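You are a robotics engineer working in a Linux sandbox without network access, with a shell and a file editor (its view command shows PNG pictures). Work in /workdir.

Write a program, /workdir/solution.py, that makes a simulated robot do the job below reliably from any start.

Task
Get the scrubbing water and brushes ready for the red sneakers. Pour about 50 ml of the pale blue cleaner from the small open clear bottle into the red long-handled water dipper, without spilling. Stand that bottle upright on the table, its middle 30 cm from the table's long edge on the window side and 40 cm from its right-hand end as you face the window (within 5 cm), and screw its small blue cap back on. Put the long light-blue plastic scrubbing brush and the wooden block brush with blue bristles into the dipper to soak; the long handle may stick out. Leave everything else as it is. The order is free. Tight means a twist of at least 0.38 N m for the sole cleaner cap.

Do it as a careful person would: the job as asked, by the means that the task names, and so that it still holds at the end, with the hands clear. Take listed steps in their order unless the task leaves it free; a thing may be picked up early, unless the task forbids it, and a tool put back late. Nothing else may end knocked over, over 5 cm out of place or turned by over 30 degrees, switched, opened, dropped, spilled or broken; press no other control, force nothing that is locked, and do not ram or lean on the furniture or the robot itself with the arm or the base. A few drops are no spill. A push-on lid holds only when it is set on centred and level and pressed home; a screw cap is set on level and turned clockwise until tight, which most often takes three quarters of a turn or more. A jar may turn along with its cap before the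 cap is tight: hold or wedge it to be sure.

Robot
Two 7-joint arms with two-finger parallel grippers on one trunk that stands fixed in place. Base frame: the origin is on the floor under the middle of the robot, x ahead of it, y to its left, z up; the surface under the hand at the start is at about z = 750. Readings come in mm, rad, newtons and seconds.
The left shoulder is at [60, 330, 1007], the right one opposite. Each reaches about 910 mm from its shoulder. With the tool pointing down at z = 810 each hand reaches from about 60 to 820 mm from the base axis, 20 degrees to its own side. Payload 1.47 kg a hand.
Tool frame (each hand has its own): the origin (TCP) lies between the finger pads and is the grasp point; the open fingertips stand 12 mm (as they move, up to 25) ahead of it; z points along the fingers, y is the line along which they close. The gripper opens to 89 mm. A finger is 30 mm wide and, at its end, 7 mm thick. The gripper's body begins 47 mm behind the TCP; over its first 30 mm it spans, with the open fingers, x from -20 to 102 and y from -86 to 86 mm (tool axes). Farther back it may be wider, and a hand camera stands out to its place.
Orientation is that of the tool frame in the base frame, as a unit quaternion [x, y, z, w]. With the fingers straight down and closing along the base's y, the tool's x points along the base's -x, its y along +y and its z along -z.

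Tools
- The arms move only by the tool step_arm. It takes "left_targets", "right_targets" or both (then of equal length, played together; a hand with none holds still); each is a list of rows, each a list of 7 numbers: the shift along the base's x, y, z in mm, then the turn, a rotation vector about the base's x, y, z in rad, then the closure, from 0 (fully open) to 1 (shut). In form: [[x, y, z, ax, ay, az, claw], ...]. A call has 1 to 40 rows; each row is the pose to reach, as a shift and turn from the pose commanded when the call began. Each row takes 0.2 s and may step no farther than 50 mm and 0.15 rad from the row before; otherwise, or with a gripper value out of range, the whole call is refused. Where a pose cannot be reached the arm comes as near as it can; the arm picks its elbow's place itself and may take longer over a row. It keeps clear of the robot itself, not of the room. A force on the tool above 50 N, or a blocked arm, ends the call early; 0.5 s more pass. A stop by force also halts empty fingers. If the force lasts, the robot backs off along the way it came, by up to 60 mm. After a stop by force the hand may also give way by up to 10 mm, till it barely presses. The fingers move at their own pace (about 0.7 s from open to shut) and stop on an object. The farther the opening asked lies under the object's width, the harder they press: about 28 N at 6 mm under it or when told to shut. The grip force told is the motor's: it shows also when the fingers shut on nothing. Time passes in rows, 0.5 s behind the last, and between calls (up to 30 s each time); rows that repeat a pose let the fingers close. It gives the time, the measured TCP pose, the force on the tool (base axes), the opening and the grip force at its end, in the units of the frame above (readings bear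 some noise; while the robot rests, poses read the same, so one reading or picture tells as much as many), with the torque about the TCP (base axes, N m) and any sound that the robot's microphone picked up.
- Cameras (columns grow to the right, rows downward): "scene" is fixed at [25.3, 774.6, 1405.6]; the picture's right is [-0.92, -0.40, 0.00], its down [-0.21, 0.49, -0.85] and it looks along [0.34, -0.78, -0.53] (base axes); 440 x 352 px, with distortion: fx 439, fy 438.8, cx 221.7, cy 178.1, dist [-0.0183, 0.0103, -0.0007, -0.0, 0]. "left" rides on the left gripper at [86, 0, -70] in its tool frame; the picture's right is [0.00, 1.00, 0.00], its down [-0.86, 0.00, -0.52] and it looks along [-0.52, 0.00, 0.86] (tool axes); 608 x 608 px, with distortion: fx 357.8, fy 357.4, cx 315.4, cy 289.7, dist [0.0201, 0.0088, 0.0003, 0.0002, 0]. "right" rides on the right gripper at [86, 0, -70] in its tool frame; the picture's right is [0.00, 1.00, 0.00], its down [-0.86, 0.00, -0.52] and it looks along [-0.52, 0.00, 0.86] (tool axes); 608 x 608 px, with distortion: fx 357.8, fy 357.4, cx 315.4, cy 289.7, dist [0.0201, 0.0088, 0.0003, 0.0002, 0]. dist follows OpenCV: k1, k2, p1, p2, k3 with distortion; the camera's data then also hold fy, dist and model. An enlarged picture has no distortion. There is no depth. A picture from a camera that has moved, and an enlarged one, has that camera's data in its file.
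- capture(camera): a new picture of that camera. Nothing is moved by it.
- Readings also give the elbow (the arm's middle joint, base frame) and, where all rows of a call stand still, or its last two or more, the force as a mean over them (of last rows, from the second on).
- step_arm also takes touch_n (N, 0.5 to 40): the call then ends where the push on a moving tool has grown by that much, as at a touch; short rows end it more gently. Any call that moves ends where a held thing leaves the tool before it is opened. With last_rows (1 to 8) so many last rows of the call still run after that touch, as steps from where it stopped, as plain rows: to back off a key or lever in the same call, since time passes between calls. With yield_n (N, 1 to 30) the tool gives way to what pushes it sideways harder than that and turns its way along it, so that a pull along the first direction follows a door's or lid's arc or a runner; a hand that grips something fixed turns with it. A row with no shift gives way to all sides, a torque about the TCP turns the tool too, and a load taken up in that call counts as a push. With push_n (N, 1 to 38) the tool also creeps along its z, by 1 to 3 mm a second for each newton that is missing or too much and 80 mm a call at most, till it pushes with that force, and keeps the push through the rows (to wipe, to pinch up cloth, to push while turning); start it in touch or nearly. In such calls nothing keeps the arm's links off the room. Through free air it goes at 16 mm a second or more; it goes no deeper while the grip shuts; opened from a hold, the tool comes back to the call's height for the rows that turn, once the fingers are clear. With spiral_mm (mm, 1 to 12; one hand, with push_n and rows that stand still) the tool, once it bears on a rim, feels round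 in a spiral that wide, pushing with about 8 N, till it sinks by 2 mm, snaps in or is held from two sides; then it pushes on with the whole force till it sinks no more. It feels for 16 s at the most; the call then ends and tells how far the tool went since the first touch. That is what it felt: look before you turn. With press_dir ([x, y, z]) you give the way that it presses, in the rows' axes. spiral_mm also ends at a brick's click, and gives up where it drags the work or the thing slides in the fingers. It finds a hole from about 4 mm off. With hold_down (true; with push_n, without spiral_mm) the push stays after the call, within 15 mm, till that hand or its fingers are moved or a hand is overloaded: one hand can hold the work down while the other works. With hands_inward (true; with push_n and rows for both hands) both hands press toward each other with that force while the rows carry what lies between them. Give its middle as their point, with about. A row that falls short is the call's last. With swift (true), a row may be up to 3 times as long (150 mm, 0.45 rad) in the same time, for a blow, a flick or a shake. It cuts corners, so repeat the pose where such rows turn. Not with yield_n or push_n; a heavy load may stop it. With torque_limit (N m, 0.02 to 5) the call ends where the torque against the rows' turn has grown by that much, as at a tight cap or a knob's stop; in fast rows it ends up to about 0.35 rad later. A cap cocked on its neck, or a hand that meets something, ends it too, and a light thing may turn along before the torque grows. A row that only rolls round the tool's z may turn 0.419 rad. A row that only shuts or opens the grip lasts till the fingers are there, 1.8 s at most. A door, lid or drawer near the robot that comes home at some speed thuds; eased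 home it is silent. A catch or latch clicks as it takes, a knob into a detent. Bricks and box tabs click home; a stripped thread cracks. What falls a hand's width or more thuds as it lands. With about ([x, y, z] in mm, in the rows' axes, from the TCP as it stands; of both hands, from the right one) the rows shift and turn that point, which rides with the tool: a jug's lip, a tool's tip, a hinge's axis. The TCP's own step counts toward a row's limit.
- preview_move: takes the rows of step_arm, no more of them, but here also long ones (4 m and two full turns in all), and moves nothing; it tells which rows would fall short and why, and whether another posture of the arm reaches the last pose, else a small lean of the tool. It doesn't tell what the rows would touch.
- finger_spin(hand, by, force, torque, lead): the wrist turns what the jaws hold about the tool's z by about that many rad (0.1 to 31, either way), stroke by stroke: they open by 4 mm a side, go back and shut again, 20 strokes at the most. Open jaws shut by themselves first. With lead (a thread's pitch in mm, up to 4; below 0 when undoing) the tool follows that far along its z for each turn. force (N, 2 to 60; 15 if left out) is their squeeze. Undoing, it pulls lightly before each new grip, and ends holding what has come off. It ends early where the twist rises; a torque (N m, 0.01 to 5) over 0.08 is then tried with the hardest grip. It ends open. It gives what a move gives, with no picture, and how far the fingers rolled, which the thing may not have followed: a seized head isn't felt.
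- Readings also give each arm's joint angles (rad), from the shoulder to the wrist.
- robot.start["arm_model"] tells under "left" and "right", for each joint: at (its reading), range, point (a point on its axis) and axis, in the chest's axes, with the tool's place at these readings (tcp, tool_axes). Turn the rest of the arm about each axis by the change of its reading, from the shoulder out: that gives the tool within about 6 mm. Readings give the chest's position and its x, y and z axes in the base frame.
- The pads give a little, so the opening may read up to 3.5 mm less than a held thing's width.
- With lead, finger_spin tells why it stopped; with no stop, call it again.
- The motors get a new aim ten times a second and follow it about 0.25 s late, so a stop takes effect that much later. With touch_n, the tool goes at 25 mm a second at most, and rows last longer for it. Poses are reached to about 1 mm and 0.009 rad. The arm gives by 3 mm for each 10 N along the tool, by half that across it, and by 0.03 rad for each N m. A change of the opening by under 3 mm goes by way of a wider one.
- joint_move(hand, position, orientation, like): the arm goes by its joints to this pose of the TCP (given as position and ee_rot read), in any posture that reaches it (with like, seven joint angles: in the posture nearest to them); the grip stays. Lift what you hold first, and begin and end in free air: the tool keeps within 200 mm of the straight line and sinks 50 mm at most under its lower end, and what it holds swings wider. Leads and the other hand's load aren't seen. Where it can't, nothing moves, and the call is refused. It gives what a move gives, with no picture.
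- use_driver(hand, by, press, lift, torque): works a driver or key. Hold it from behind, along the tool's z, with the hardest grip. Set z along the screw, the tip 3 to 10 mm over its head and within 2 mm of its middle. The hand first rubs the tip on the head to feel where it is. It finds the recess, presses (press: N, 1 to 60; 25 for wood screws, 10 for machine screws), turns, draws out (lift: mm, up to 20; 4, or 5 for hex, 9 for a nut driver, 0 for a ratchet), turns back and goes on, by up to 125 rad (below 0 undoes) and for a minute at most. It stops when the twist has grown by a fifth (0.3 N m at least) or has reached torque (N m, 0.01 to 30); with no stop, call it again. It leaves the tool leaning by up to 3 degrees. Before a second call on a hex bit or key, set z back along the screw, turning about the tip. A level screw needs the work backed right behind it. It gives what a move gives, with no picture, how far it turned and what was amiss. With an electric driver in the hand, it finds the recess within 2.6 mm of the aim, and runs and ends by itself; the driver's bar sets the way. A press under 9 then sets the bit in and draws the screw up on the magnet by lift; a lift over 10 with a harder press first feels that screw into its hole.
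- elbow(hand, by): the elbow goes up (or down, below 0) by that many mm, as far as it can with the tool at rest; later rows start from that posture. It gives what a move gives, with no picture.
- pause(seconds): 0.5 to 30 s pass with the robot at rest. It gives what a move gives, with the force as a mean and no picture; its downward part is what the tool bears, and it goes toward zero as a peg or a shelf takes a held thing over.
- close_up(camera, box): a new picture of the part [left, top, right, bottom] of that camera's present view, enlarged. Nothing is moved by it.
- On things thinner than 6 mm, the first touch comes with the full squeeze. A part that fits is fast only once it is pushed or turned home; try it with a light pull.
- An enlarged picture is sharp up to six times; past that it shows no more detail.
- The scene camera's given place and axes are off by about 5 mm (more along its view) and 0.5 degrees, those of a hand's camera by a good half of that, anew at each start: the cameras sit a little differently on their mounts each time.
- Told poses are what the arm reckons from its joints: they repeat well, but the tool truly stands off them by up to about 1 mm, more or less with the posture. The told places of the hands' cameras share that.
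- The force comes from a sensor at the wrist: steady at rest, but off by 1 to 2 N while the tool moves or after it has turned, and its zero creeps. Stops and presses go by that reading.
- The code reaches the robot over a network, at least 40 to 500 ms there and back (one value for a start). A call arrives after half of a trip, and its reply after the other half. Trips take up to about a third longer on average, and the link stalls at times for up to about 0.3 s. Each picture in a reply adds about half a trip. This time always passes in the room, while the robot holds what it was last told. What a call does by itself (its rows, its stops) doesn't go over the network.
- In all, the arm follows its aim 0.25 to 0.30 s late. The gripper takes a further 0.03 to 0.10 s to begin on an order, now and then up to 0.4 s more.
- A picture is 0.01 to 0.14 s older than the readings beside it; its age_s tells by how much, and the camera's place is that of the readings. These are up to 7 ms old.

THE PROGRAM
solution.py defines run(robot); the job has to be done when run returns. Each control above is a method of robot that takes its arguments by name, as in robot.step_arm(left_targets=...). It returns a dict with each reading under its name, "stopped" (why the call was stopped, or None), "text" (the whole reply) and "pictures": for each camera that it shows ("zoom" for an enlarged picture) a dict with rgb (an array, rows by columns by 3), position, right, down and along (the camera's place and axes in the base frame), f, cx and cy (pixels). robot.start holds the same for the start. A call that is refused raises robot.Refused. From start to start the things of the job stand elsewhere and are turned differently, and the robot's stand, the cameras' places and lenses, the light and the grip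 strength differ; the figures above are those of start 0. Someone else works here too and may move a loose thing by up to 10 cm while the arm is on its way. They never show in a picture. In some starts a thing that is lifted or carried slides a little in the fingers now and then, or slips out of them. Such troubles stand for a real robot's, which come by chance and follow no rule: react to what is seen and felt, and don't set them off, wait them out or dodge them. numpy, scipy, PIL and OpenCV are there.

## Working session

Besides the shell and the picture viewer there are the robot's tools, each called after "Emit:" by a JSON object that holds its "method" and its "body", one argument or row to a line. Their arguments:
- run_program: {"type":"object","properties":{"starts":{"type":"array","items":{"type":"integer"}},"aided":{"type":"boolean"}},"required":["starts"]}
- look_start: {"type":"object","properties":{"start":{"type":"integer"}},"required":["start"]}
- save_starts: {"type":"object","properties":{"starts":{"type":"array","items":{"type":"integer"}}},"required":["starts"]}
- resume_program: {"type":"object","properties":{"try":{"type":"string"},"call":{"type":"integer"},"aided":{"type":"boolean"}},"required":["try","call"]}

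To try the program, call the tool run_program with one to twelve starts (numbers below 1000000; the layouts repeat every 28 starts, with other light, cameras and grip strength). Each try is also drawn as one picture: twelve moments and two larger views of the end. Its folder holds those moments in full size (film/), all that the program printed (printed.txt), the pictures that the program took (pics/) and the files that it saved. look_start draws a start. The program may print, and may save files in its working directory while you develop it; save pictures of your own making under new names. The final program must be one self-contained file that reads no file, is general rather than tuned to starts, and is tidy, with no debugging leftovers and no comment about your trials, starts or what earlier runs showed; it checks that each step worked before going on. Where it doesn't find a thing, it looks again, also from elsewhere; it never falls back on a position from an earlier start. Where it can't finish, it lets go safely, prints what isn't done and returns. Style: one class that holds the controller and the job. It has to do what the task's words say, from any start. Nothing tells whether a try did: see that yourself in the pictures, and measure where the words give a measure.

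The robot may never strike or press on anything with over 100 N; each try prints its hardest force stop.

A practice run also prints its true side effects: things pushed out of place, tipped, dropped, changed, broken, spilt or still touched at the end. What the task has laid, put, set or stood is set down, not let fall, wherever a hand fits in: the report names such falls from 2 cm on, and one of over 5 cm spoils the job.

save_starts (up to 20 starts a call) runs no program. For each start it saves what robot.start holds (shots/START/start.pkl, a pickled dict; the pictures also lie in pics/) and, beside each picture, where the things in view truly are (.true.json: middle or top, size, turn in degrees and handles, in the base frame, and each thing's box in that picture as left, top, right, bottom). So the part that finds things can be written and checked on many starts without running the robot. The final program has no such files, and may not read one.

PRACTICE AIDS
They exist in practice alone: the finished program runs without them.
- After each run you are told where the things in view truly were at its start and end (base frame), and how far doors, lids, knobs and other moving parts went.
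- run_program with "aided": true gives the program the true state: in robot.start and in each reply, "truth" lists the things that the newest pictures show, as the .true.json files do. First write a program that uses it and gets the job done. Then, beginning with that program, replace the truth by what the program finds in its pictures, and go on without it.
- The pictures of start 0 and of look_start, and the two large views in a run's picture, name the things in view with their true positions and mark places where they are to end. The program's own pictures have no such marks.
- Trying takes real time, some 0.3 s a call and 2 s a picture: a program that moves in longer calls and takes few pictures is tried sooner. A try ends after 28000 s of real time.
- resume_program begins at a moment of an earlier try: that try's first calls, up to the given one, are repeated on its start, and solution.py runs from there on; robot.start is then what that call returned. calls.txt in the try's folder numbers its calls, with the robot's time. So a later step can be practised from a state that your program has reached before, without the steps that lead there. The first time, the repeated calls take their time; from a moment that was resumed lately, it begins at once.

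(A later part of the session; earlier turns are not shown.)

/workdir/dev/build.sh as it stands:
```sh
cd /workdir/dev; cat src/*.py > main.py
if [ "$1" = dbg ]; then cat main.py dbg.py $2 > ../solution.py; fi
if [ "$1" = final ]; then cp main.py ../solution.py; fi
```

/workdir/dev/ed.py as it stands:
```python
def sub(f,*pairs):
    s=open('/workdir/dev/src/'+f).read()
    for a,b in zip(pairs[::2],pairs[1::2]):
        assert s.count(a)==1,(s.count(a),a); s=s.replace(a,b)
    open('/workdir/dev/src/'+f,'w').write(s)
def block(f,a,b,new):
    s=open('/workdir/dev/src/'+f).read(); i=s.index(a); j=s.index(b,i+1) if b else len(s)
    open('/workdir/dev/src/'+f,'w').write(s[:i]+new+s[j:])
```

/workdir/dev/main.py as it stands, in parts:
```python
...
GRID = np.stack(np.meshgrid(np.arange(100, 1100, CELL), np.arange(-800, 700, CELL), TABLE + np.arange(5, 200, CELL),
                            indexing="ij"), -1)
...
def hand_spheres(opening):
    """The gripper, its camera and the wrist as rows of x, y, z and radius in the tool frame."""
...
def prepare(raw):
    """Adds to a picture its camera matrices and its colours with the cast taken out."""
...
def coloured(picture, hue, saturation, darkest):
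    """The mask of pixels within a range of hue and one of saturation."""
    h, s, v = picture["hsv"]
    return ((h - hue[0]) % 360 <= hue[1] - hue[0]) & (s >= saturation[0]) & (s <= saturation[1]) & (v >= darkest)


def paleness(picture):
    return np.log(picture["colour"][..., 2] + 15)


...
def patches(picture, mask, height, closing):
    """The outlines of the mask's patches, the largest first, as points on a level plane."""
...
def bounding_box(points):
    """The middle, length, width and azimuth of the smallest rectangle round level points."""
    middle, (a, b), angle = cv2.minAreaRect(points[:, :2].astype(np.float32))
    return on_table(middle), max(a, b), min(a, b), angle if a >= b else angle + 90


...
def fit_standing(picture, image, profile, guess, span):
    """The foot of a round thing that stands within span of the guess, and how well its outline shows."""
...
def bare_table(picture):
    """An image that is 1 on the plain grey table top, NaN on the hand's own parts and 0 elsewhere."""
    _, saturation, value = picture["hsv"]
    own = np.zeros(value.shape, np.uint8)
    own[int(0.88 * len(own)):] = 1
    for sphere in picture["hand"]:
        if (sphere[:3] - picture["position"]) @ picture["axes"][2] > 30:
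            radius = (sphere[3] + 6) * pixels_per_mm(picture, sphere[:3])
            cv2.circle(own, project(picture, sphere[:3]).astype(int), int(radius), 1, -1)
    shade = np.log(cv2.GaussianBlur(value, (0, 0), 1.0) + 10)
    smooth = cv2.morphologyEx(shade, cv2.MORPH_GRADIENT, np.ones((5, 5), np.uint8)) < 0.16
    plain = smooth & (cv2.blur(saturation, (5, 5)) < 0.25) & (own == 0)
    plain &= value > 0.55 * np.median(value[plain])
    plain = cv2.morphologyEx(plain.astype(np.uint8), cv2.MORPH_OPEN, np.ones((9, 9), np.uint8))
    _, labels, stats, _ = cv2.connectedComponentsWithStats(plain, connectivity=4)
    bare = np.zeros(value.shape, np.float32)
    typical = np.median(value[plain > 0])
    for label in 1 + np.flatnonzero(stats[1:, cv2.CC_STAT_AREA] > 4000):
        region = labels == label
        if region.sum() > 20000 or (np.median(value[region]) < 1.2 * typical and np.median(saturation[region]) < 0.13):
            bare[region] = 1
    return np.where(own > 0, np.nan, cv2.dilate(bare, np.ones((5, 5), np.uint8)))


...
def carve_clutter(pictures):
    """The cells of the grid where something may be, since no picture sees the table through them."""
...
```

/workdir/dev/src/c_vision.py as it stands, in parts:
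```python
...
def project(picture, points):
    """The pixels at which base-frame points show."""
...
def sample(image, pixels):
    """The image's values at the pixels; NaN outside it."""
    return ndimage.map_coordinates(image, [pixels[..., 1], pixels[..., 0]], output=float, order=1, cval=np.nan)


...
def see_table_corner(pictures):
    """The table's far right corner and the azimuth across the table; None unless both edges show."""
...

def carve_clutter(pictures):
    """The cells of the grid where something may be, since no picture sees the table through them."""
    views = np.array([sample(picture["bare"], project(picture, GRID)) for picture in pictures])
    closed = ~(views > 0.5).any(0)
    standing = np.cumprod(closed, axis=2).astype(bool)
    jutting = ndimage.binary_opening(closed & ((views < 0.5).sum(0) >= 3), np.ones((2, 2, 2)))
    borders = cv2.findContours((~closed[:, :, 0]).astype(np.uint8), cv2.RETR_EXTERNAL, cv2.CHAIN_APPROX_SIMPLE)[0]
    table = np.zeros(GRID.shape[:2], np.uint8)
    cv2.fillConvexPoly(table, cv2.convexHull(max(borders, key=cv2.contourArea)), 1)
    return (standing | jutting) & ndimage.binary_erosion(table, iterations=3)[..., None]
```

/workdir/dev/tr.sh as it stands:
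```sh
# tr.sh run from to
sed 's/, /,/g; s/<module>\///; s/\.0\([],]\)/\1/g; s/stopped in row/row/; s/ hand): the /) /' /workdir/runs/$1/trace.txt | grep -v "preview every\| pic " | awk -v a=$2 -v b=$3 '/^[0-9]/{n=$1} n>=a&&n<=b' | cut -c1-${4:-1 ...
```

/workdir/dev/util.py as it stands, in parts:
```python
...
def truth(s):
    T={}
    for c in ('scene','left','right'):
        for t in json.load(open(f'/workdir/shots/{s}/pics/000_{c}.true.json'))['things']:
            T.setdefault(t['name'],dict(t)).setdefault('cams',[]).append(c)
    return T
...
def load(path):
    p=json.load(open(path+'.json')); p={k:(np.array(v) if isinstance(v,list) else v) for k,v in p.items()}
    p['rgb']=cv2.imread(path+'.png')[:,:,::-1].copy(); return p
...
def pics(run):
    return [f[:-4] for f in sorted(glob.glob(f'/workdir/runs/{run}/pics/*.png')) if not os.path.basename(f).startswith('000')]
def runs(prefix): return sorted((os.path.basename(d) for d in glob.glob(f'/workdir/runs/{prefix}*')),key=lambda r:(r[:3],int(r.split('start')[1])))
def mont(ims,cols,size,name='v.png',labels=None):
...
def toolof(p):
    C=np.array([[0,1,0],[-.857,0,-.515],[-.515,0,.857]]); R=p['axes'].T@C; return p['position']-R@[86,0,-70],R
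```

```bash
cd /workdir/dev && sh tr.sh 012_start10 10 200 170; cat util.py tv.py fake.py
```

```text
11 20.4 pour_cleaner/approach/choose r [610.4,-148.4,1060.2] F [-0.4,0.2,0.4] Tz -0.07 w 88.9 0.0 q [-0,0.1,-0,2,1.4,1.2,-2]  
     choose [73.2,25] (0.8s)
13 21.9 pour_cleaner/approach/move r [610.2,-148.9,910.6] F [0,-0.1,0.8] Tz -0.01 w 72.1 0.0 q [0.1,0.4,-0.1,2.1,1.6,1.2,-2.4]  
     still_there ('bottle',True,{'at': [633.2,-54.3,750],'share': 0.88}) (0.0s)
15 23.2 pour_cleaner/approach/move r [605.6,-144.7,833.3] F [0.4,-0.1,0.9] Tz 0.05 w 72.1 0.1 q [0.1,0.6,-0.1,2,1.6,1.2,-2.5]  ['the right wrist leant on something,up to 
     still_there ('bottle',True,{'at': [633.2,-55.6,750],'share': 0.67}) (0.0s)
     see_level 75.75 (0.1s)
17 25.2 pour_cleaner/move r [633.5,-55.7,800.7] F [0,-0.5,0.7] Tz 0.01 w 72.1 0.1 q [0.2,0.7,0,1.9,1.8,1,-2.6]  ['the right wrist leant on something,up to 5 N']
18 26.9 pour_cleaner/take/grip r [633,-55.6,800.3] F [0.1,0.2,0.7] Tz 0.0 w 42.7 28.0 q [0.2,0.7,0,1.9,1.8,1,-2.6]  
      TRUE bottle [632,-59,808] yaw 18.0 tilt 0 [750,866]
     see_slide ('bottle',[-3.3,-1.1,4.3,0.3,-0.7],0.86) (0.2s)
20 29.6 pour_cleaner/move r [633,-55.6,989.2] F [0.1,0.3,-0.7] Tz -0.01 w 42.7 28.1 q [0.2,0.3,0,1.9,1.6,1,-2.2]  
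     rate_routes ([0.5,0.5,0.5,0.5],[0.2,0.3,0,1.9,1.6,1,-2.2]) (0.2s)
22 32.3 pour/choose/move r [371.9,-10.8,990.6] F [-0.3,0.1,-0.9] Tz -0.04 w 42.7 27.8 q [0.2,-0.1,0.1,2.4,1.4,1.3,-2.3]  
     choose [102.9] (0.2s)
      TRUE bottle [373,-13,953] yaw 55.0 tilt 0 [895,1011]
     see_slide ('bottle',[0,-1.1,-2.3,-0.2,2.9],0.53) (0.2s)
     still_there ('dipper',True,{'at': [356.5,59.8,750],'share': 0.93}) (0.1s)
25 36.4 pour_cleaner/pour/move r [378.6,-35.5,920.5] F [0.1,0.3,-0.8] Tz 0.01 w 42.7 27.7 q [0.2,-0.1,0.4,2.3,0.3,0.9,-1.4]  
      TRUE bottle [386,-68,902] yaw 38.0 tilt 58 [844,959]
     still_there ('dipper',True,{'at': [356.4,59.4,750],'share': 0.97}) (0.1s)
     see_slide ('bottle',[-0.5,-1.2,-16.1,0.8,0.9],0.57) (0.2s)
28 40.3 pour_cleaner/pour/move r [373.8,-20.5,917.1] F [0.2,0.4,-0.6] Tz -0.01 w 42.7 28.0 q [0.3,0.1,0.6,2.1,-0.2,1.1,-0.8]  
      TRUE bottle [382,-58,913] yaw 20.0 tilt 81 [873,953]
     see_slide ('bottle',[-0.7,-1.4,-19.4,0.8,0.4],0.67) (0.2s)
30 48.7 pour_cleaner/pour/move r [372.8,-14,1013.3] F [-0.1,-0.1,-0.1] Tz -0.03 w 42.7 28.1 q [0.2,-0.2,0.1,2.4,1.4,1.3,-2.2]  
     rate_routes ([0.1,0.1,0.4,1.2],[0.2,-0.2,0,2.4,1.4,1.3,-2.2]) (0.1s)
32 51.6 stand_bottle/choose/move r [612.4,-171.3,1013.6] F [-0.5,0.3,-0.4] Tz -0.08 w 42.7 27.9 q [0.1,0,-0,2.3,1.9,0.7,-2.3]  
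     choose [48.2] (0.2s)
33 53.3 pour_cleaner/stand_bottle/move r [611.9,-171.5,863.8] F [-0.4,0.4,-0.3] Tz -0.08 w 42.7 28.4 q [0.1,0.3,-0,2.3,2.1,0.9,-2.7]  
      TRUE bottle [612,-172,826] yaw 1.0 tilt 1 [767,885]
     see_slide ('bottle',[-1,-0.7,-40.1,0.5,-0.7],1.0) (0.2s)
35 54.5 stand_bottle/set_down/move r [612.6,-170.5,855.7] F [-0.1,0.2,-0.2] Tz -0.04 w 42.7 27.9 q [0.1,0.4,-0,2.3,2.1,0.9,-2.7]  
36 56.4 stand_bottle/set_down/move r [612.5,-170.2,846] F [0.5,0,-0.1] Tz 0.04 w 42.7 28.0 q [0.1,0.4,-0,2.3,2.2,0.9,-2.7] STOP row 7 (right) force on the tool changed by
37 57.4 stand_bottle/let_go/grip r [612.6,-170.4,846] F [-0.1,-0.3,-0.1] Tz 0.01 w 72.4 0.0 q [0.1,0.4,-0,2.3,2.1,0.9,-2.7]  
38 58.9 pour_cleaner/stand_bottle/move r [551.7,-238.6,834.3] F [0.1,0,-0.2] Tz 0.0 w 72.4 0.0 q [-0,0.3,-0.1,2.5,2,1.1,-2.7]  
      TRUE bottle [611,-171,808] yaw 0.0 tilt 0 [750,866]
Traceback (most recent call last):
  File "solution.py",line 1109,in run
    try: _run(_Spy(robot))
         ~~~~^^^^^^^^^^^^^
  File "solution.py",line 1064,in run
    Job(robot).run()
    ~~~~~~~~~~~~~~^^
  File "solution.py",line 1060,in run
    step()
    ~~~~^^
  File "solution.py",line 895,in pour_cleaner
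    if not self.still_there("bottle",picture):
           ~~~~~~~~~~~~~~~~^^^^^^^^^^^^^^^^^^^
  File "solution.py",line 1098,in g
    t=_time.process_time(); o=f(*a,**k); _log('    ',name,show(o,*a),'(%.1fs)'%(_time.process_time()-t)); return o
                              ~^^^^^^^^
  File "solution.py",line 748,in still_there
    raise RuntimeError(f"the {name} is not where it was")
RuntimeError: the bottle is not where it was

import json, pickle, numpy as np, glob, os
def truth(s):
    T={}
    for c in ('scene','left','right'):
        for t in json.load(open(f'/workdir/shots/{s}/pics/000_{c}.true.json'))['things']:
            T.setdefault(t['name'],dict(t)).setdefault('cams',[]).append(c)
    return T
def start(s): return pickle.load(open(f'/workdir/shots/{s}/start.pkl','rb'))
import cv2
def load(path):
    p=json.load(open(path+'.json')); p={k:(np.array(v) if isinstance(v,list) else v) for k,v in p.items()}
    p['rgb']=cv2.imread(path+'.png')[:,:,::-1].copy(); return p
def KD(p): return np.array([[p['f'],0,p['cx']],[0,p.get('fy',p['f']),p['cy']],[0,0,1.]]),np.array(p.get('dist',np.zeros(5)),float)
def proj(p,X):
    X=np.atleast_2d(np.asarray(X,float)); R=np.array([p['right'],p['down'],p['along']]); c=(X-p['position'])@R.T
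    K,D=KD(p); return cv2.projectPoints(c,np.zeros(3),np.zeros(3),K,D)[0][:,0]
def rays(p,uv):
    K,D=KD(p); n=cv2.undistortPoints(np.asarray(uv,float).reshape(-1,1,2),K,D)[:,0]
    R=np.array([p['right'],p['down'],p['along']]); d=np.c_[n,np.ones(len(n))]@R; return d/np.linalg.norm(d,axis=1)[:,None]
def onz(p,uv,z):
    d=rays(p,uv); return p['position']+d*((z-p['position'][2])/d[:,2])[:,None]
def plane_view(p,o,ex,ey,xr,yr,res):
    xs=np.arange(*xr,res); ys=np.arange(*yr,res)[::-1]
    G=np.asarray(o,float)+xs[None,:,None]*np.asarray(ex,float)+ys[:,None,None]*np.asarray(ey,float)
    uv=proj(p,G.reshape(-1,3)).reshape(len(ys),len(xs),2).astype(np.float32)
    return cv2.remap(p['rgb'],uv[...,0],uv[...,1],cv2.INTER_CUBIC),xs,ys
def grid(im,xs,ys,step=10):
    im=im.copy(); o=im.copy()
    for v in np.arange(np.ceil(xs[0]/step)*step,xs[-1],step):
        i=int(np.argmin(abs(xs-v))); cv2.line(o,(i,0),(i,len(ys)),(255,255,0),1); cv2.putText(im,'%d'%v,(i+1,10),0,0.33,(255,255,0),1);cv2.putText(o,'%d'%v,(i+1,10),0,0.33,(255,255,0),1)
    for v in np.arange(np.ceil(ys[-1]/step)*step,ys[0],step):
        i=int(np.argmin(abs(ys-v))); cv2.line(o,(0,i),(len(xs),i),(255,255,0),1); cv2.putText(im,'%d'%v,(0,i-1),0,0.33,(255,255,0),1);cv2.putText(o,'%d'%v,(0,i-1),0,0.33,(255,255,0),1)
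    return cv2.addWeighted(im,0.75,o,0.25,0)
def save(n,im): cv2.imwrite('/workdir/dev/'+n,im[:,:,::-1] if im.ndim==3 else im)
def hcat(ims):
    h=max(i.shape[0] for i in ims); return np.hstack([np.pad(i,((0,h-i.shape[0]),(0,0),(0,0))) for i in ims])
def vcat(ims):
    w=max(i.shape[1] for i in ims); return np.vstack([np.pad(i,((0,0),(0,w-i.shape[1]),(0,0))) for i in ims])
def pics(run):
    return [f[:-4] for f in sorted(glob.glob(f'/workdir/runs/{run}/pics/*.png')) if not os.path.basename(f).startswith('000')]
def runs(prefix): return sorted((os.path.basename(d) for d in glob.glob(f'/workdir/runs/{prefix}*')),key=lambda r:(r[:3],int(r.split('start')[1])))
def mont(ims,cols,size,name='v.png',labels=None):
    out=[]
    for i,im in enumerate(ims):
        if im.ndim==2: im=np.dstack([im]*3)
        im=np.clip(im,0,255).astype(np.uint8); s=size/max(im.shape[:2]); im=cv2.resize(im,None,fx=s,fy=s,interpolation=cv2.INTER_AREA if s<1 else cv2.INTER_CUBIC)
        c=np.zeros((size,size,3),np.uint8); c[:im.shape[0],:im.shape[1]]=im[:size,:size]
        if labels: cv2.putText(c,labels[i],(3,12),0,0.42,(255,255,0),1)
        out.append(c)
    while len(out)%cols: out.append(np.zeros_like(out[0]))
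    save(name,np.vstack([np.hstack(out[i:i+cols]) for i in range(0,len(out),cols)]))
def toolof(p):
    C=np.array([[0,1,0],[-.857,0,-.515],[-.515,0,.857]]); R=p['axes'].T@C; return p['position']-R@[86,0,-70],R
import sys,time; from util import *; import main as M
def tr(T):
    o={}
    for k,n in (('bottle','bottle'),('cap','cap'),('dipper','dipper'),('long','long brush'),('block','block brush')):
        if k in T:
            c=np.array(T[k]['centre'],float); y=T[k]['yaw']
            if k=='dipper': c=c-M.heading(y)*71
            if k=='long': y+=180
            o[n]=(c,y)
    return o
if __name__=='__main__':
  for name in sys.argv[2:]:
    name=[n for n in M.SEE if n.startswith(name)][0]; print(name); t0=time.time();n=0
    for r in runs(sys.argv[1]):
        log=json.load(open(f'/workdir/runs/{r}/log.json')); s=r[4:]+': '
        for i,(f,T) in enumerate(zip(pics(r),log)):
            p=M.prepare(load(f)); o=M.SEE[name](p); n+=1
            if o:
                c,y=tr({**log[-1],**T})[name]; d=o['at']-c
                s+=f"[{i} {d[0]:.0f},{d[1]:.0f}"+(f" {o['share']:.2f}"[0:5] if 'share' in o else '')+(f" {(o['azimuth']-y+90)%(180 if 'block' in name else 360)-90:.0f}d" if 'azimuth' in o else '')+(f" {o['tufts']:.3f}" if 'tufts' in o else '')+"]"
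        print(s)
    print('s/pic',(time.time()-t0)/n)
# kinematic stand-in for the robot: perfect moves, truth for vision; tests planning only
import sys,time; from util import *; import main as M
from scipy.spatial.transform import Rotation as Rot
np.set_printoptions(precision=1,suppress=True)
class Fake:
    class Refused(Exception): pass
    def __init__(s,k): s.start=start(k); s.s=dict(s.start,stopped=None); s.arms={h:M.read_arm(s.start,h) for h in('left','right')}; s.w=44
    def set(s,h,p,R,q=None):
        q,e=M.arm_reach(s.arms[h],p[None],R[None],np.array([s.s[h+'_joint angles'] if q is None else q]),8)
        if e[0]>0.01: print('   MISS',h,p,q)
        s.s={**s.s,h+'_position':p,h+'_ee_rot':Rot.from_matrix(R).as_quat(),h+'_joint angles':q[0]}
    def joint_move(s,hand,position,orientation,like): s.set(hand,np.array(position),Rot.from_quat(orientation).as_matrix(),like); return s.s
    def step_arm(s,**k):
        h='left' if 'left_targets' in k else 'right'; p=np.array(s.s[h+'_position']); R=Rot.from_quat(s.s[h+'_ee_rot']).as_matrix(); rows=k[h+'_targets']; assert len(rows)<=40
        if 'touch_n' in k: rows=rows[:-4]
        for r in rows: s.set(h,p+r[:3],Rot.from_rotvec(r[3:6]).as_matrix()@R); s.s[h+'_width']=max(88.7*(1-r[6]),s.w)
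        return dict(s.s,stopped='asked' if 'touch_n' in k or 'torque_limit' in k else None)
    def preview_move(s,**k): return {'text':'every row is in reach'}
for r in runs(sys.argv[1]):
    k=int(r.split('start')[1]); F=Fake(k); J=M.Job(F); L=pics(r)
    F.capture=lambda camera:{'pictures':{camera:load(L.pop(0) if len(L)>1 else L[0])}}
    J.survey(['bottle'],[J.with_hand(h,F.start['pictures'][h]) for h in M.LOOKOUTS]); print(r,{n:t['at'][:2] for n,t in J.things.items()},J.goal)
    J.things.setdefault('block brush',{'at':M.on_table(truth(k)['blue-bristled block brush']['centre']),'azimuth':90})
    ch=J.choose; rr=M.rate_routes; last=[]
    def rate(*a): o=rr(*a); last[:]=[np.sort(o[0])[:3]]; return o
    M.rate_routes=rate
    def choose(h,o,route,*a,**kw):
        t=time.time(); c=ch(h,o,route,*a,**kw)
        if len(o)>3: print('  ',route.__qualname__.split('.')[1],np.array(c),last[0],np.array(J.state[h+'_joint angles']),'%.1fs'%(time.time()-t))
        return c
    J.choose=choose; J.still_there=lambda *a:True; J.check_seat=lambda h:None; V=[100,50]; J.measure=lambda p:V.pop(0); tk=J.take
    def take(h,n,w,p): F.w=sum(w)/2; tk(h,n,w,p)
    J.take=take; J.seat_cap=lambda *a:None
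    for st in (J.pour_cleaner,J.close_bottle,J.soak_block_brush,J.soak_long_brush): st()
    M.rate_routes=rr
```

```bash
cd /workdir/dev && grep " pic " ../runs/012_start10/trace.txt | tr '\n' ';'; grep -h "leant" ../runs/01[12]*/trace.txt | cut -c1-70,150-260; python -c "
from util import *
P=pics('012_start10'); mont([load(f)['rgb'] for f in [P[i] for i in (0,1,5,6,7,8,11,13,14)]],3,400,labels=[str(i) for i in (0,1,5,6,7,8,11,13,14)])"
```

```text
2 pic 0 right <module>/survey/look;4 pic 1 right <module>/survey/look;6 pic 2 left <module>/survey/look;8 pic 3 left <module>/survey/look;10 pic 4 left pour_cleaner/watch/look;14 pic 5 right pour_cleaner/approach/look;16 pic 6 right pour_cleaner/approach/look;19 pic 7 right pour_cleaner/check_seat/look;23 pic 8 right pour/check_seat/look;24 pic 9 left pour_cleaner/pour/look;26 pic 10 left pour_cleaner/pour/look;27 pic 11 right pour/check_seat/look;29 pic 12 right pour/check_seat/look;34 pic 13 right stand_bottle/check_seat/look;39 pic 14 right <module>/pour_cleaner/look;15 23.2 pour_cleaner/approach/move r [605.6, -144.7, 833.3] F [0.4, -0t wrist leant on something, up to 11 N']
17 25.2 <module>/pour_cleaner/move r [633.5, -55.7, 800.7] F [0.0, -0.wrist leant on something, up to 5 N']
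```

View /workdir/dev/v.png

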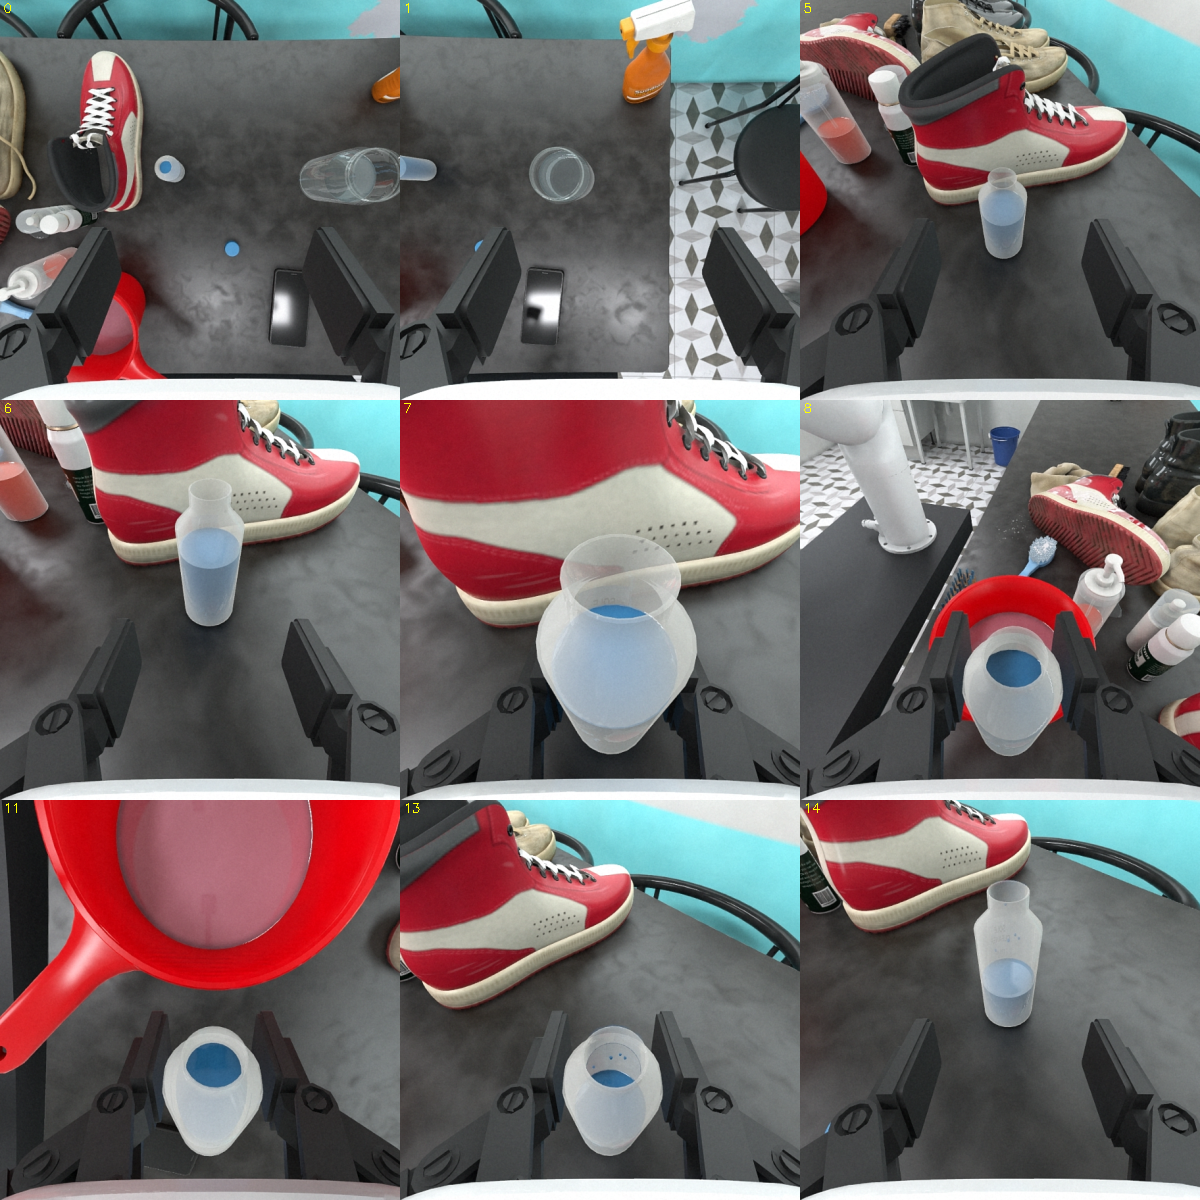

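```bash
cd /workdir/dev && cat > tc.py <<'E'
import sys; from util import *; import main as M
def survey_pics(r):
    k=r.split('start')[1]; out=[]
    for f in [f'/workdir/runs/{r}/pics/000_{h}' for h in('right','left')]+pics(r)[:4]:
        if not os.path.exists(f+'.png'): f=f'/workdir/shots/{k}/pics/'+os.path.basename(f)
        p=M.prepare(load(f)); t,R=toolof(p); s=M.hand_spheres(88.7); s[:,:3]=t+s[:,:3]@R.T; p['hand']=s; p['bare']=M.bare_table(p); out.append(p)
    return out
def over(p):
    im=p['rgb'].copy(); b=p['bare']; im[b==0]=im[b==0]*0.6+np.array([100,0,100]); im[np.isnan(b)]//=3; return im
def hmap(c):
    h=(c*(M.GRID[...,2]-745)).max(2)[::-1,::-1]; return cv2.applyColorMap(cv2.resize((h*1.25).astype(np.uint8),None,fx=4,fy=4,interpolation=0),cv2.COLORMAP_JET)[:,:,::-1]
if __name__=='__main__':
    ims=[]
    for r in sys.argv[1:]:
        P=survey_pics(r); ims+=[over(P[0]),over(P[2]),over(P[3]),hmap(M.carve_clutter(P))]
    mont(ims,4,340)
E
python tc.py 012_start10 012_start11 012_start25; python -c "
from util import *; import main as M
p=M.prepare(load(pics('012_start10')[14])); mask=M.coloured(p,(198,230),(0.12,0.8),60)
for q in M.patches(p,mask,40,5)[:8]:
    b=M.bounding_box(q); f=M.fit_standing(p,M.paleness(p),M.BOTTLE,b[0],35); print(np.round(b[0]),np.round(b[1:]),f)
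"
```

```text
[ 613. -175.  750.] [63. 39. 54.] {'at': array([ 617.02469824, -163.97677509,  750.        ]), 'share': 0.4722222222222222}
[ 470. -183.  750.] [ 5.  3. 55.] {'at': array([ 464.8853533 , -175.37700278,  750.        ]), 'share': 0.08333333333333333}
```

View /workdir/dev/v.png

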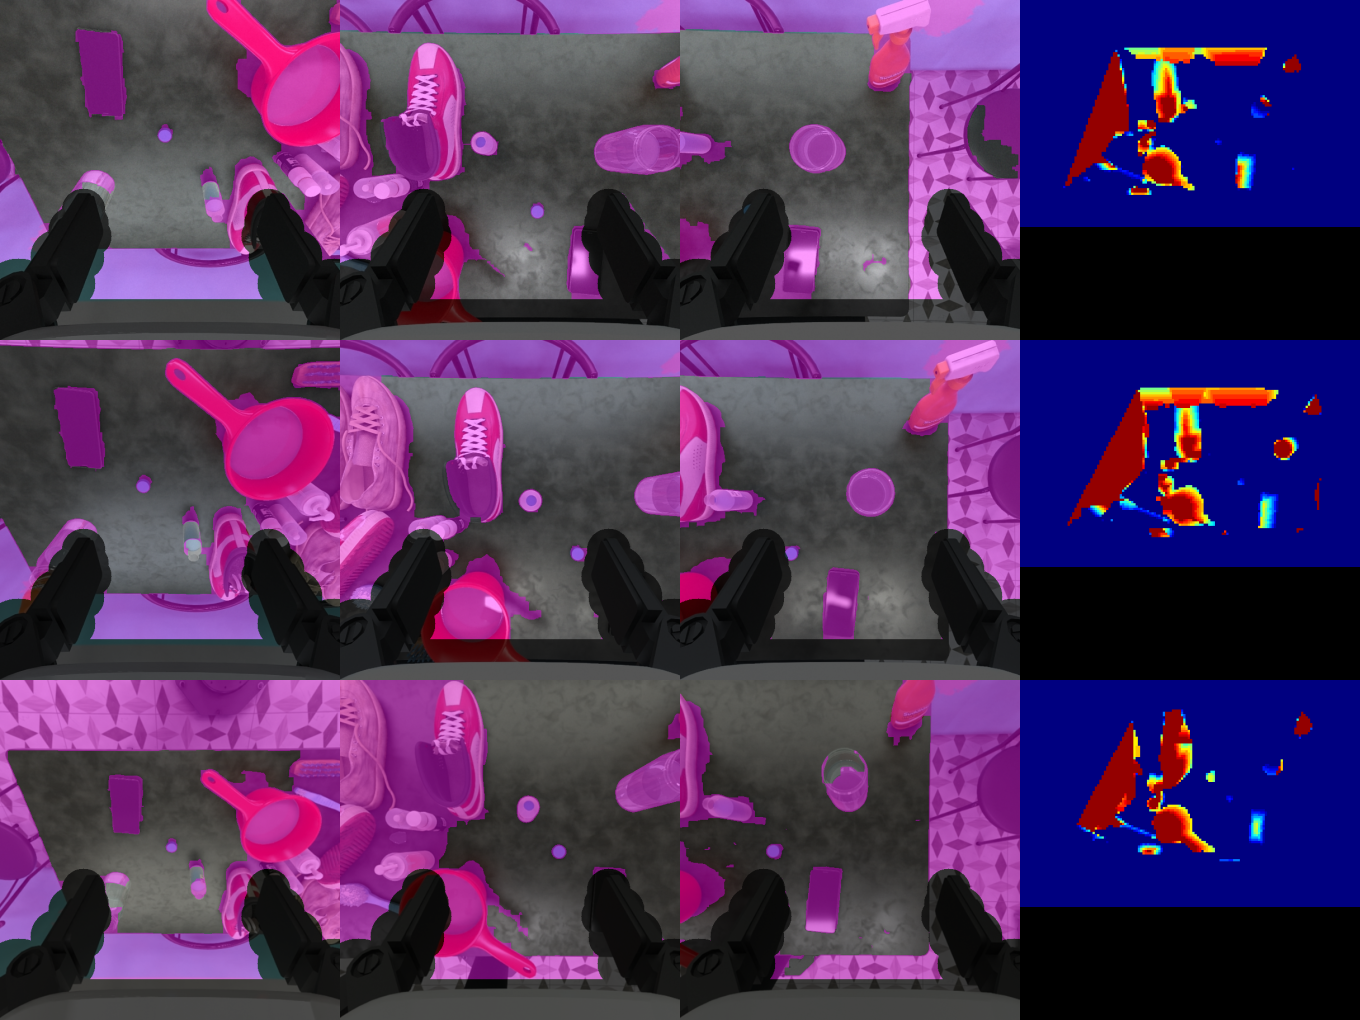

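```bash
cd /workdir/dev && cat > t.py <<'E'
from tc import *; import inspect
src=inspect.getsource(M.bare_table)
R=runs('010')+runs('012')
for thr,k in ((0.16,9),(0.16,25),(0.13,25),(0.13,35),(0.11,25)):
    exec(src.replace('< 0.16','< %f'%thr).replace('np.ones((9, 9), np.uint8)','cv2.getStructuringElement(cv2.MORPH_ELLIPSE,(%d,%d))'%(k,k)),M.__dict__)
    s=''
    for r in R:
        T=truth(int(r.split('start')[1])); j=[t for n,t in T.items() if 'jar' in n or 'glass' in n][0]
        c=M.carve_clutter(survey_pics(r)); jar=(np.linalg.norm(M.GRID[...,:2]-j['centre'][:2],axis=-1)<45)&(M.GRID[...,2]<922)
        s+=' %.2f/%d'%(c[jar].mean(),c.sum()//1000)
    print(thr,k,s)
E
python t.py
```

```text
Traceback (most recent call last):
  File "/workdir/dev/t.py", line 8, in <module>
    T=truth(int(r.split('start')[1])); j=[t for n,t in T.items() if 'jar' in n or 'glass' in n][0]
                                         ~~~~~~~~~~~~~~~~~~~~~~~~~~~~~~~~~~~~~~~~~~~~~~~~~~~~~~^^^
IndexError: list index out of range
```

```bash
cd /workdir/dev && cat >> util.py <<'E'
OFF={}
for ks,o in (((0,9,18),(0,0)),((1,14,16,17,19,20,24,26,27),(-50,0)),((2,4,5),(0,50)),((3,10,13,21),(-50,50)),((6,7,8,11,15,23),(-50,-50)),((12,22),(0,-50)),((25,),(50,0))):
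    for k in ks: OFF[k]=np.array(o)
def off(r): return OFF[int(r.split('start')[1])%28]
E
sed -i "s/T=truth.*$/j={'centre':off(r)+[665,-415]}/" t.py; python t.py
```

```text
0.16 9  0.14/27 0.11/28 0.63/26 0.60/29 0.17/28 0.56/28 0.22/26 0.98/32 0.86/28 0.14/25
0.16 25  0.86/10 0.87/9 0.90/9 0.92/31 0.94/31 0.89/31 0.79/21 0.98/33 0.86/20 0.29/7
0.13 25  0.88/10 0.93/9 0.91/10 0.94/18 0.94/19 0.93/32 0.91/12 0.99/12 0.90/17 0.42/8
0.13 35  0.93/10 0.95/8 0.92/9 0.94/10 0.96/7 0.93/8 0.91/10 0.99/12 0.93/10 0.89/8
0.11 25  0.98/12 0.99/9 0.94/10 0.95/22 0.98/12 0.94/9 0.94/12 1.00/13 0.94/12 0.95/10
```

```bash
cd /workdir/dev && python - <<'E'
from ed import *
sub('c_vision.py','< 0.16','< 0.125','np.ones((9, 9), np.uint8)','cv2.getStructuringElement(cv2.MORPH_ELLIPSE, (35, 35))')
E
sh build.sh; python tc.py 012_start10 010_start6 012_start25
```

```text
(no output)
```

View /workdir/dev/v.png

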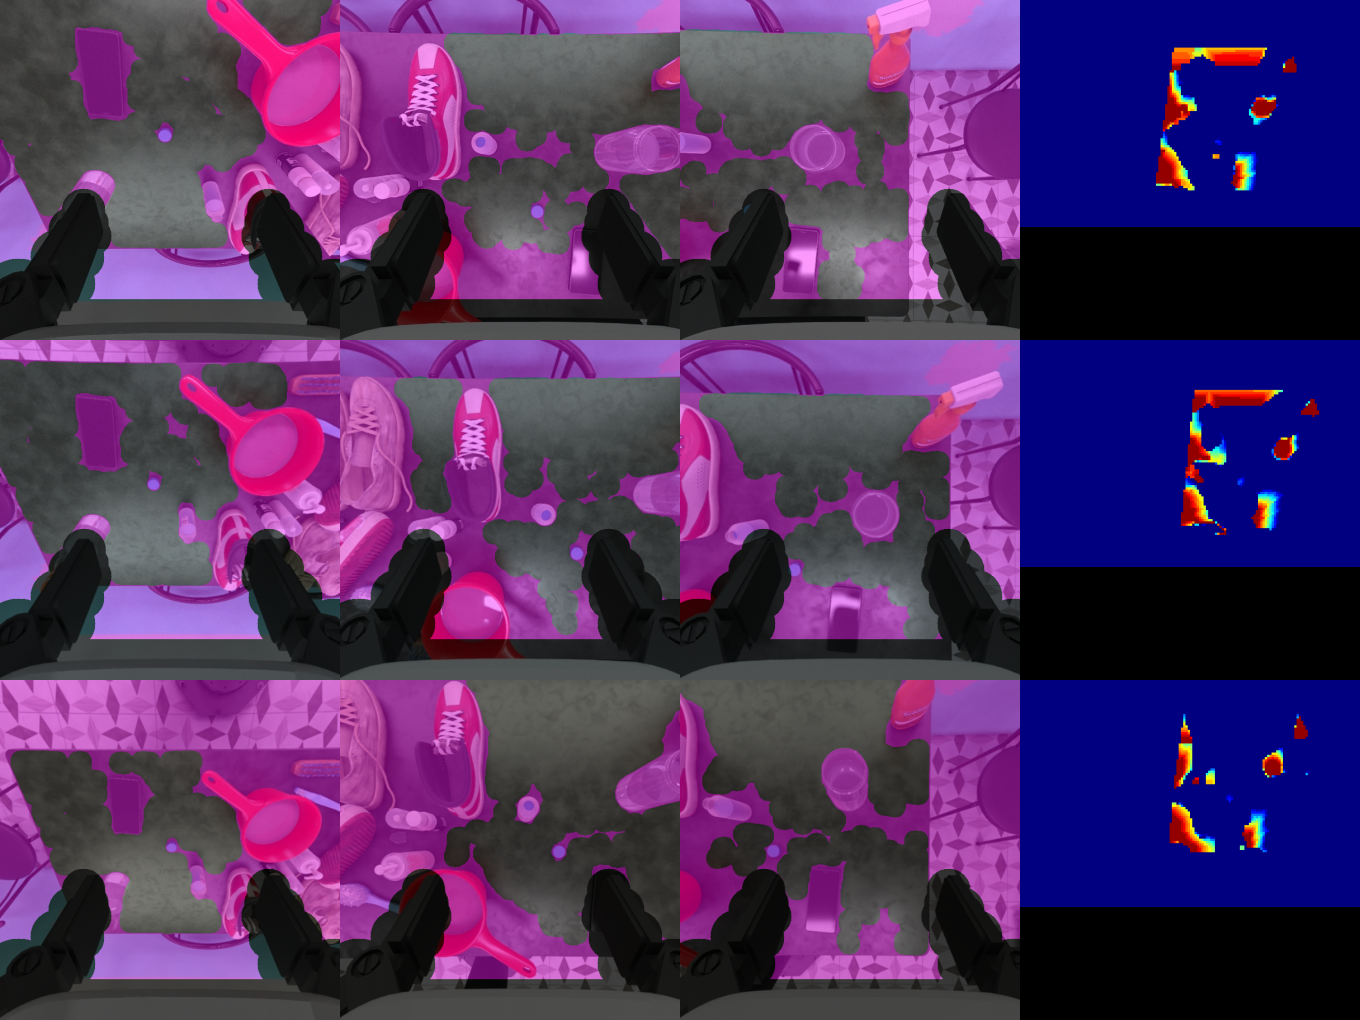

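```bash
cd /workdir/dev && python - <<'E'
from ed import *
sub('c_vision.py','< 0.125','< 0.15','cv2.getStructuringElement(cv2.MORPH_ELLIPSE, (35, 35))','np.ones((13, 13), np.uint8)')
block('c_vision.py','def carve_clutter',None,'''def carve_clutter(pictures):
    """The cells of the grid where something may be, since the table does not show through them.

    Clear things can pass for table, so two pictures that show something colourless outvote one that does not.
    """
    pixels = [project(picture, GRID) for picture in pictures]
    views = np.array([sample(picture["bare"], where) for picture, where in zip(pictures, pixels)])
    grey = np.array([sample(coloured(picture, (0, 360), (0, 0.25), 55).astype(float), where) > 0.5
                     for picture, where in zip(pictures, pixels)])
    closed = ~(views > 0.5).any(0)
    clear = (((views < 0.5) & grey).sum(0) >= 2) & ((views > 0.5).sum(0) < 2) & closed[:, :, :1]
    standing = np.cumprod(closed | clear, axis=2).astype(bool)
    jutting = ndimage.binary_opening(closed & ((views < 0.5).sum(0) >= 3), np.ones((2, 2, 2)))
    borders = cv2.findContours((~closed[:, :, 0]).astype(np.uint8), cv2.RETR_EXTERNAL, cv2.CHAIN_APPROX_SIMPLE)[0]
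    table = np.zeros(GRID.shape[:2], np.uint8)
    cv2.fillConvexPoly(table, cv2.convexHull(np.vstack([b for b in borders if cv2.contourArea(b) > 100])), 1)
    return (standing | jutting) & ndimage.binary_erosion(table, iterations=3)[..., None]
''')
E
sh build.sh; cat > t.py <<'E'
from tc import *
R=runs('010')+runs('012'); ims=[]; s=''
for r in R:
    P=survey_pics(r); c=M.carve_clutter(P); jar=(np.linalg.norm(M.GRID[...,:2]-off(r)-[665,-415],axis=-1)<45)&(M.GRID[...,2]<922)
    k=M.see_table_corner(P); s+=' %.2f/%d %s'%(c[jar].mean(),c.sum()//1000,np.round(k[0][:2]-off(r))); ims.append(hmap(c)[40:400,100:560])
print(s); mont(ims,5,270)
E
python t.py
```

```text
 0.63/32 [ 950. -619.] 0.94/40 [ 961. -611.] 0.90/35 [ 952. -618.] 0.95/35 [ 955. -615.] 0.97/34 [ 957. -615.] 0.94/51 [ 952. -619.] 0.89/32 [ 964. -619.] 0.98/36 [ 954. -619.] 0.86/38 [ 958. -619.] 0.50/42 [ 941. -624.]
```

View /workdir/dev/v.png

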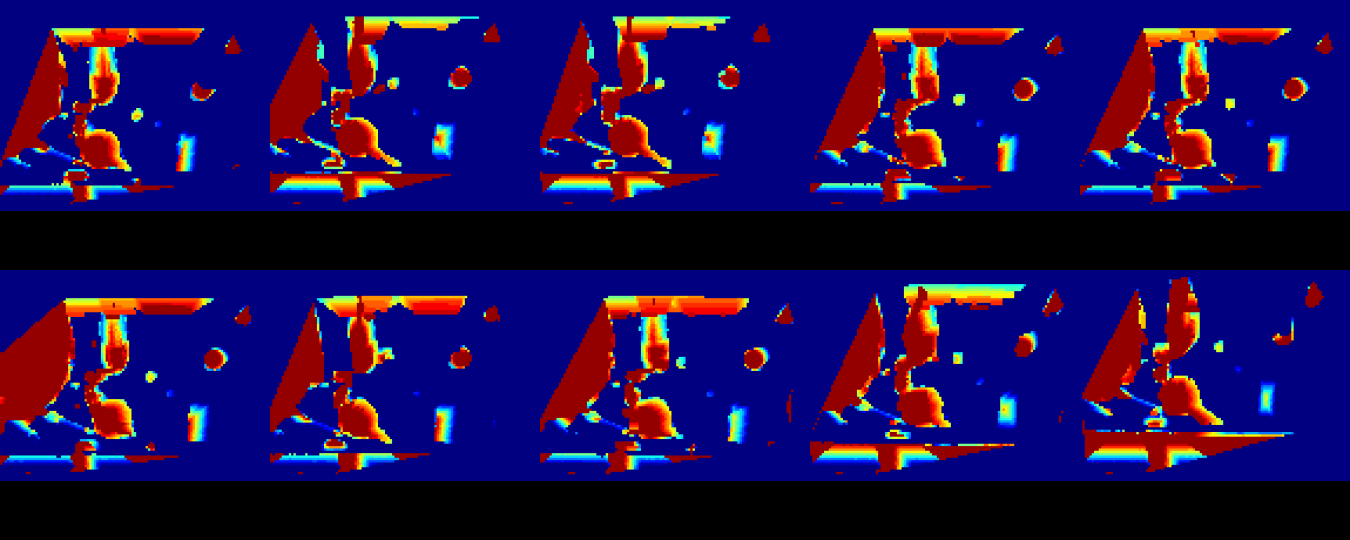

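```bash
cd /workdir/dev && python - <<'E'
from ed import *
sub('c_vision.py','np.vstack([b for b in borders if cv2.contourArea(b) > 100])','max(borders, key=cv2.contourArea)',' & closed[:, :, :1]','','np.ones((13, 13), np.uint8)','np.ones((15, 15), np.uint8)')
E
sh build.sh; sed -i 's/np.round(k\[0\]\[:2\]-off(r))/np.round((k[0]-M.heading(k[1])*300+M.heading(k[1]+90)*400)[:2]-off(r)-[660,-220])/' t.py; python t.py
```

```text
 0.98/20 [-6.  4.] 0.99/27 [-6.  4.] 0.94/23 [-5.  4.] 0.99/32 [-5.  6.] 0.99/31 [-3.  5.] 0.99/31 [-9.  1.] 0.98/22 [5. 1.] 0.98/34 [-2.  3.] 0.96/31 [-2.  1.] 0.96/25 [-12.   2.]
```

View /workdir/dev/v.png

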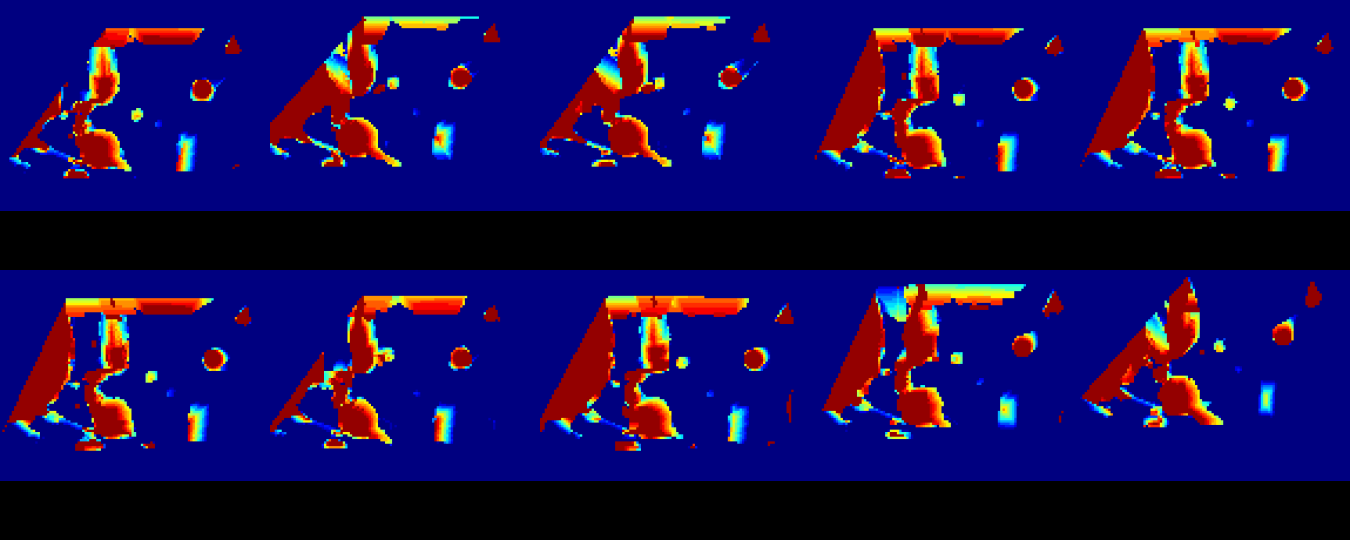

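```bash
cd /workdir/dev && grep " pic " ../runs/012_start12/trace.txt | sed 's/<module>.//; s/.look//' | cut -d' ' -f3- | tail -n +14 | tr '\n' ';'; cat >> util.py <<'E'
def named(r,key):
    P=pics(r); return [P[int(l.split()[2])] for l in open(f'/workdir/runs/{r}/trace.txt') if ' pic ' in l and key in l]
E
python -c "
from util import *
ims=[]
for r in ('012_start11','012_start12','012_start25'): ims.append(load(named(r,'seat_cap')[0])['rgb'][130:430,165:465])
ims+=[load(f)['rgb'] for f in named('012_start12','close_bottle/look')]
mont(ims,3,420)"
```

```text
13 right stand_bottle/check_seat;14 right pour_cleaner;15 right pick_cap/approach;16 right pick_cap/approach;17 right pick_cap/check_seat;18 right close_bottle/watch;19 right hold_bottle/approach;20 right hold_bottle/approach;21 right seat_cap/check_seat;22 right close_bottle;23 right close_bottle/watch;24 left close_bottle;25 right close_bottle;26 left soak_block_brush/approach;27 left soak_block_brush/approach;28 left soak_block_brush;29 left soak_block_brush;30 left soak_long_brush/approach;31 left soak_long_brush/approach;32 left soak_long_brush;
```

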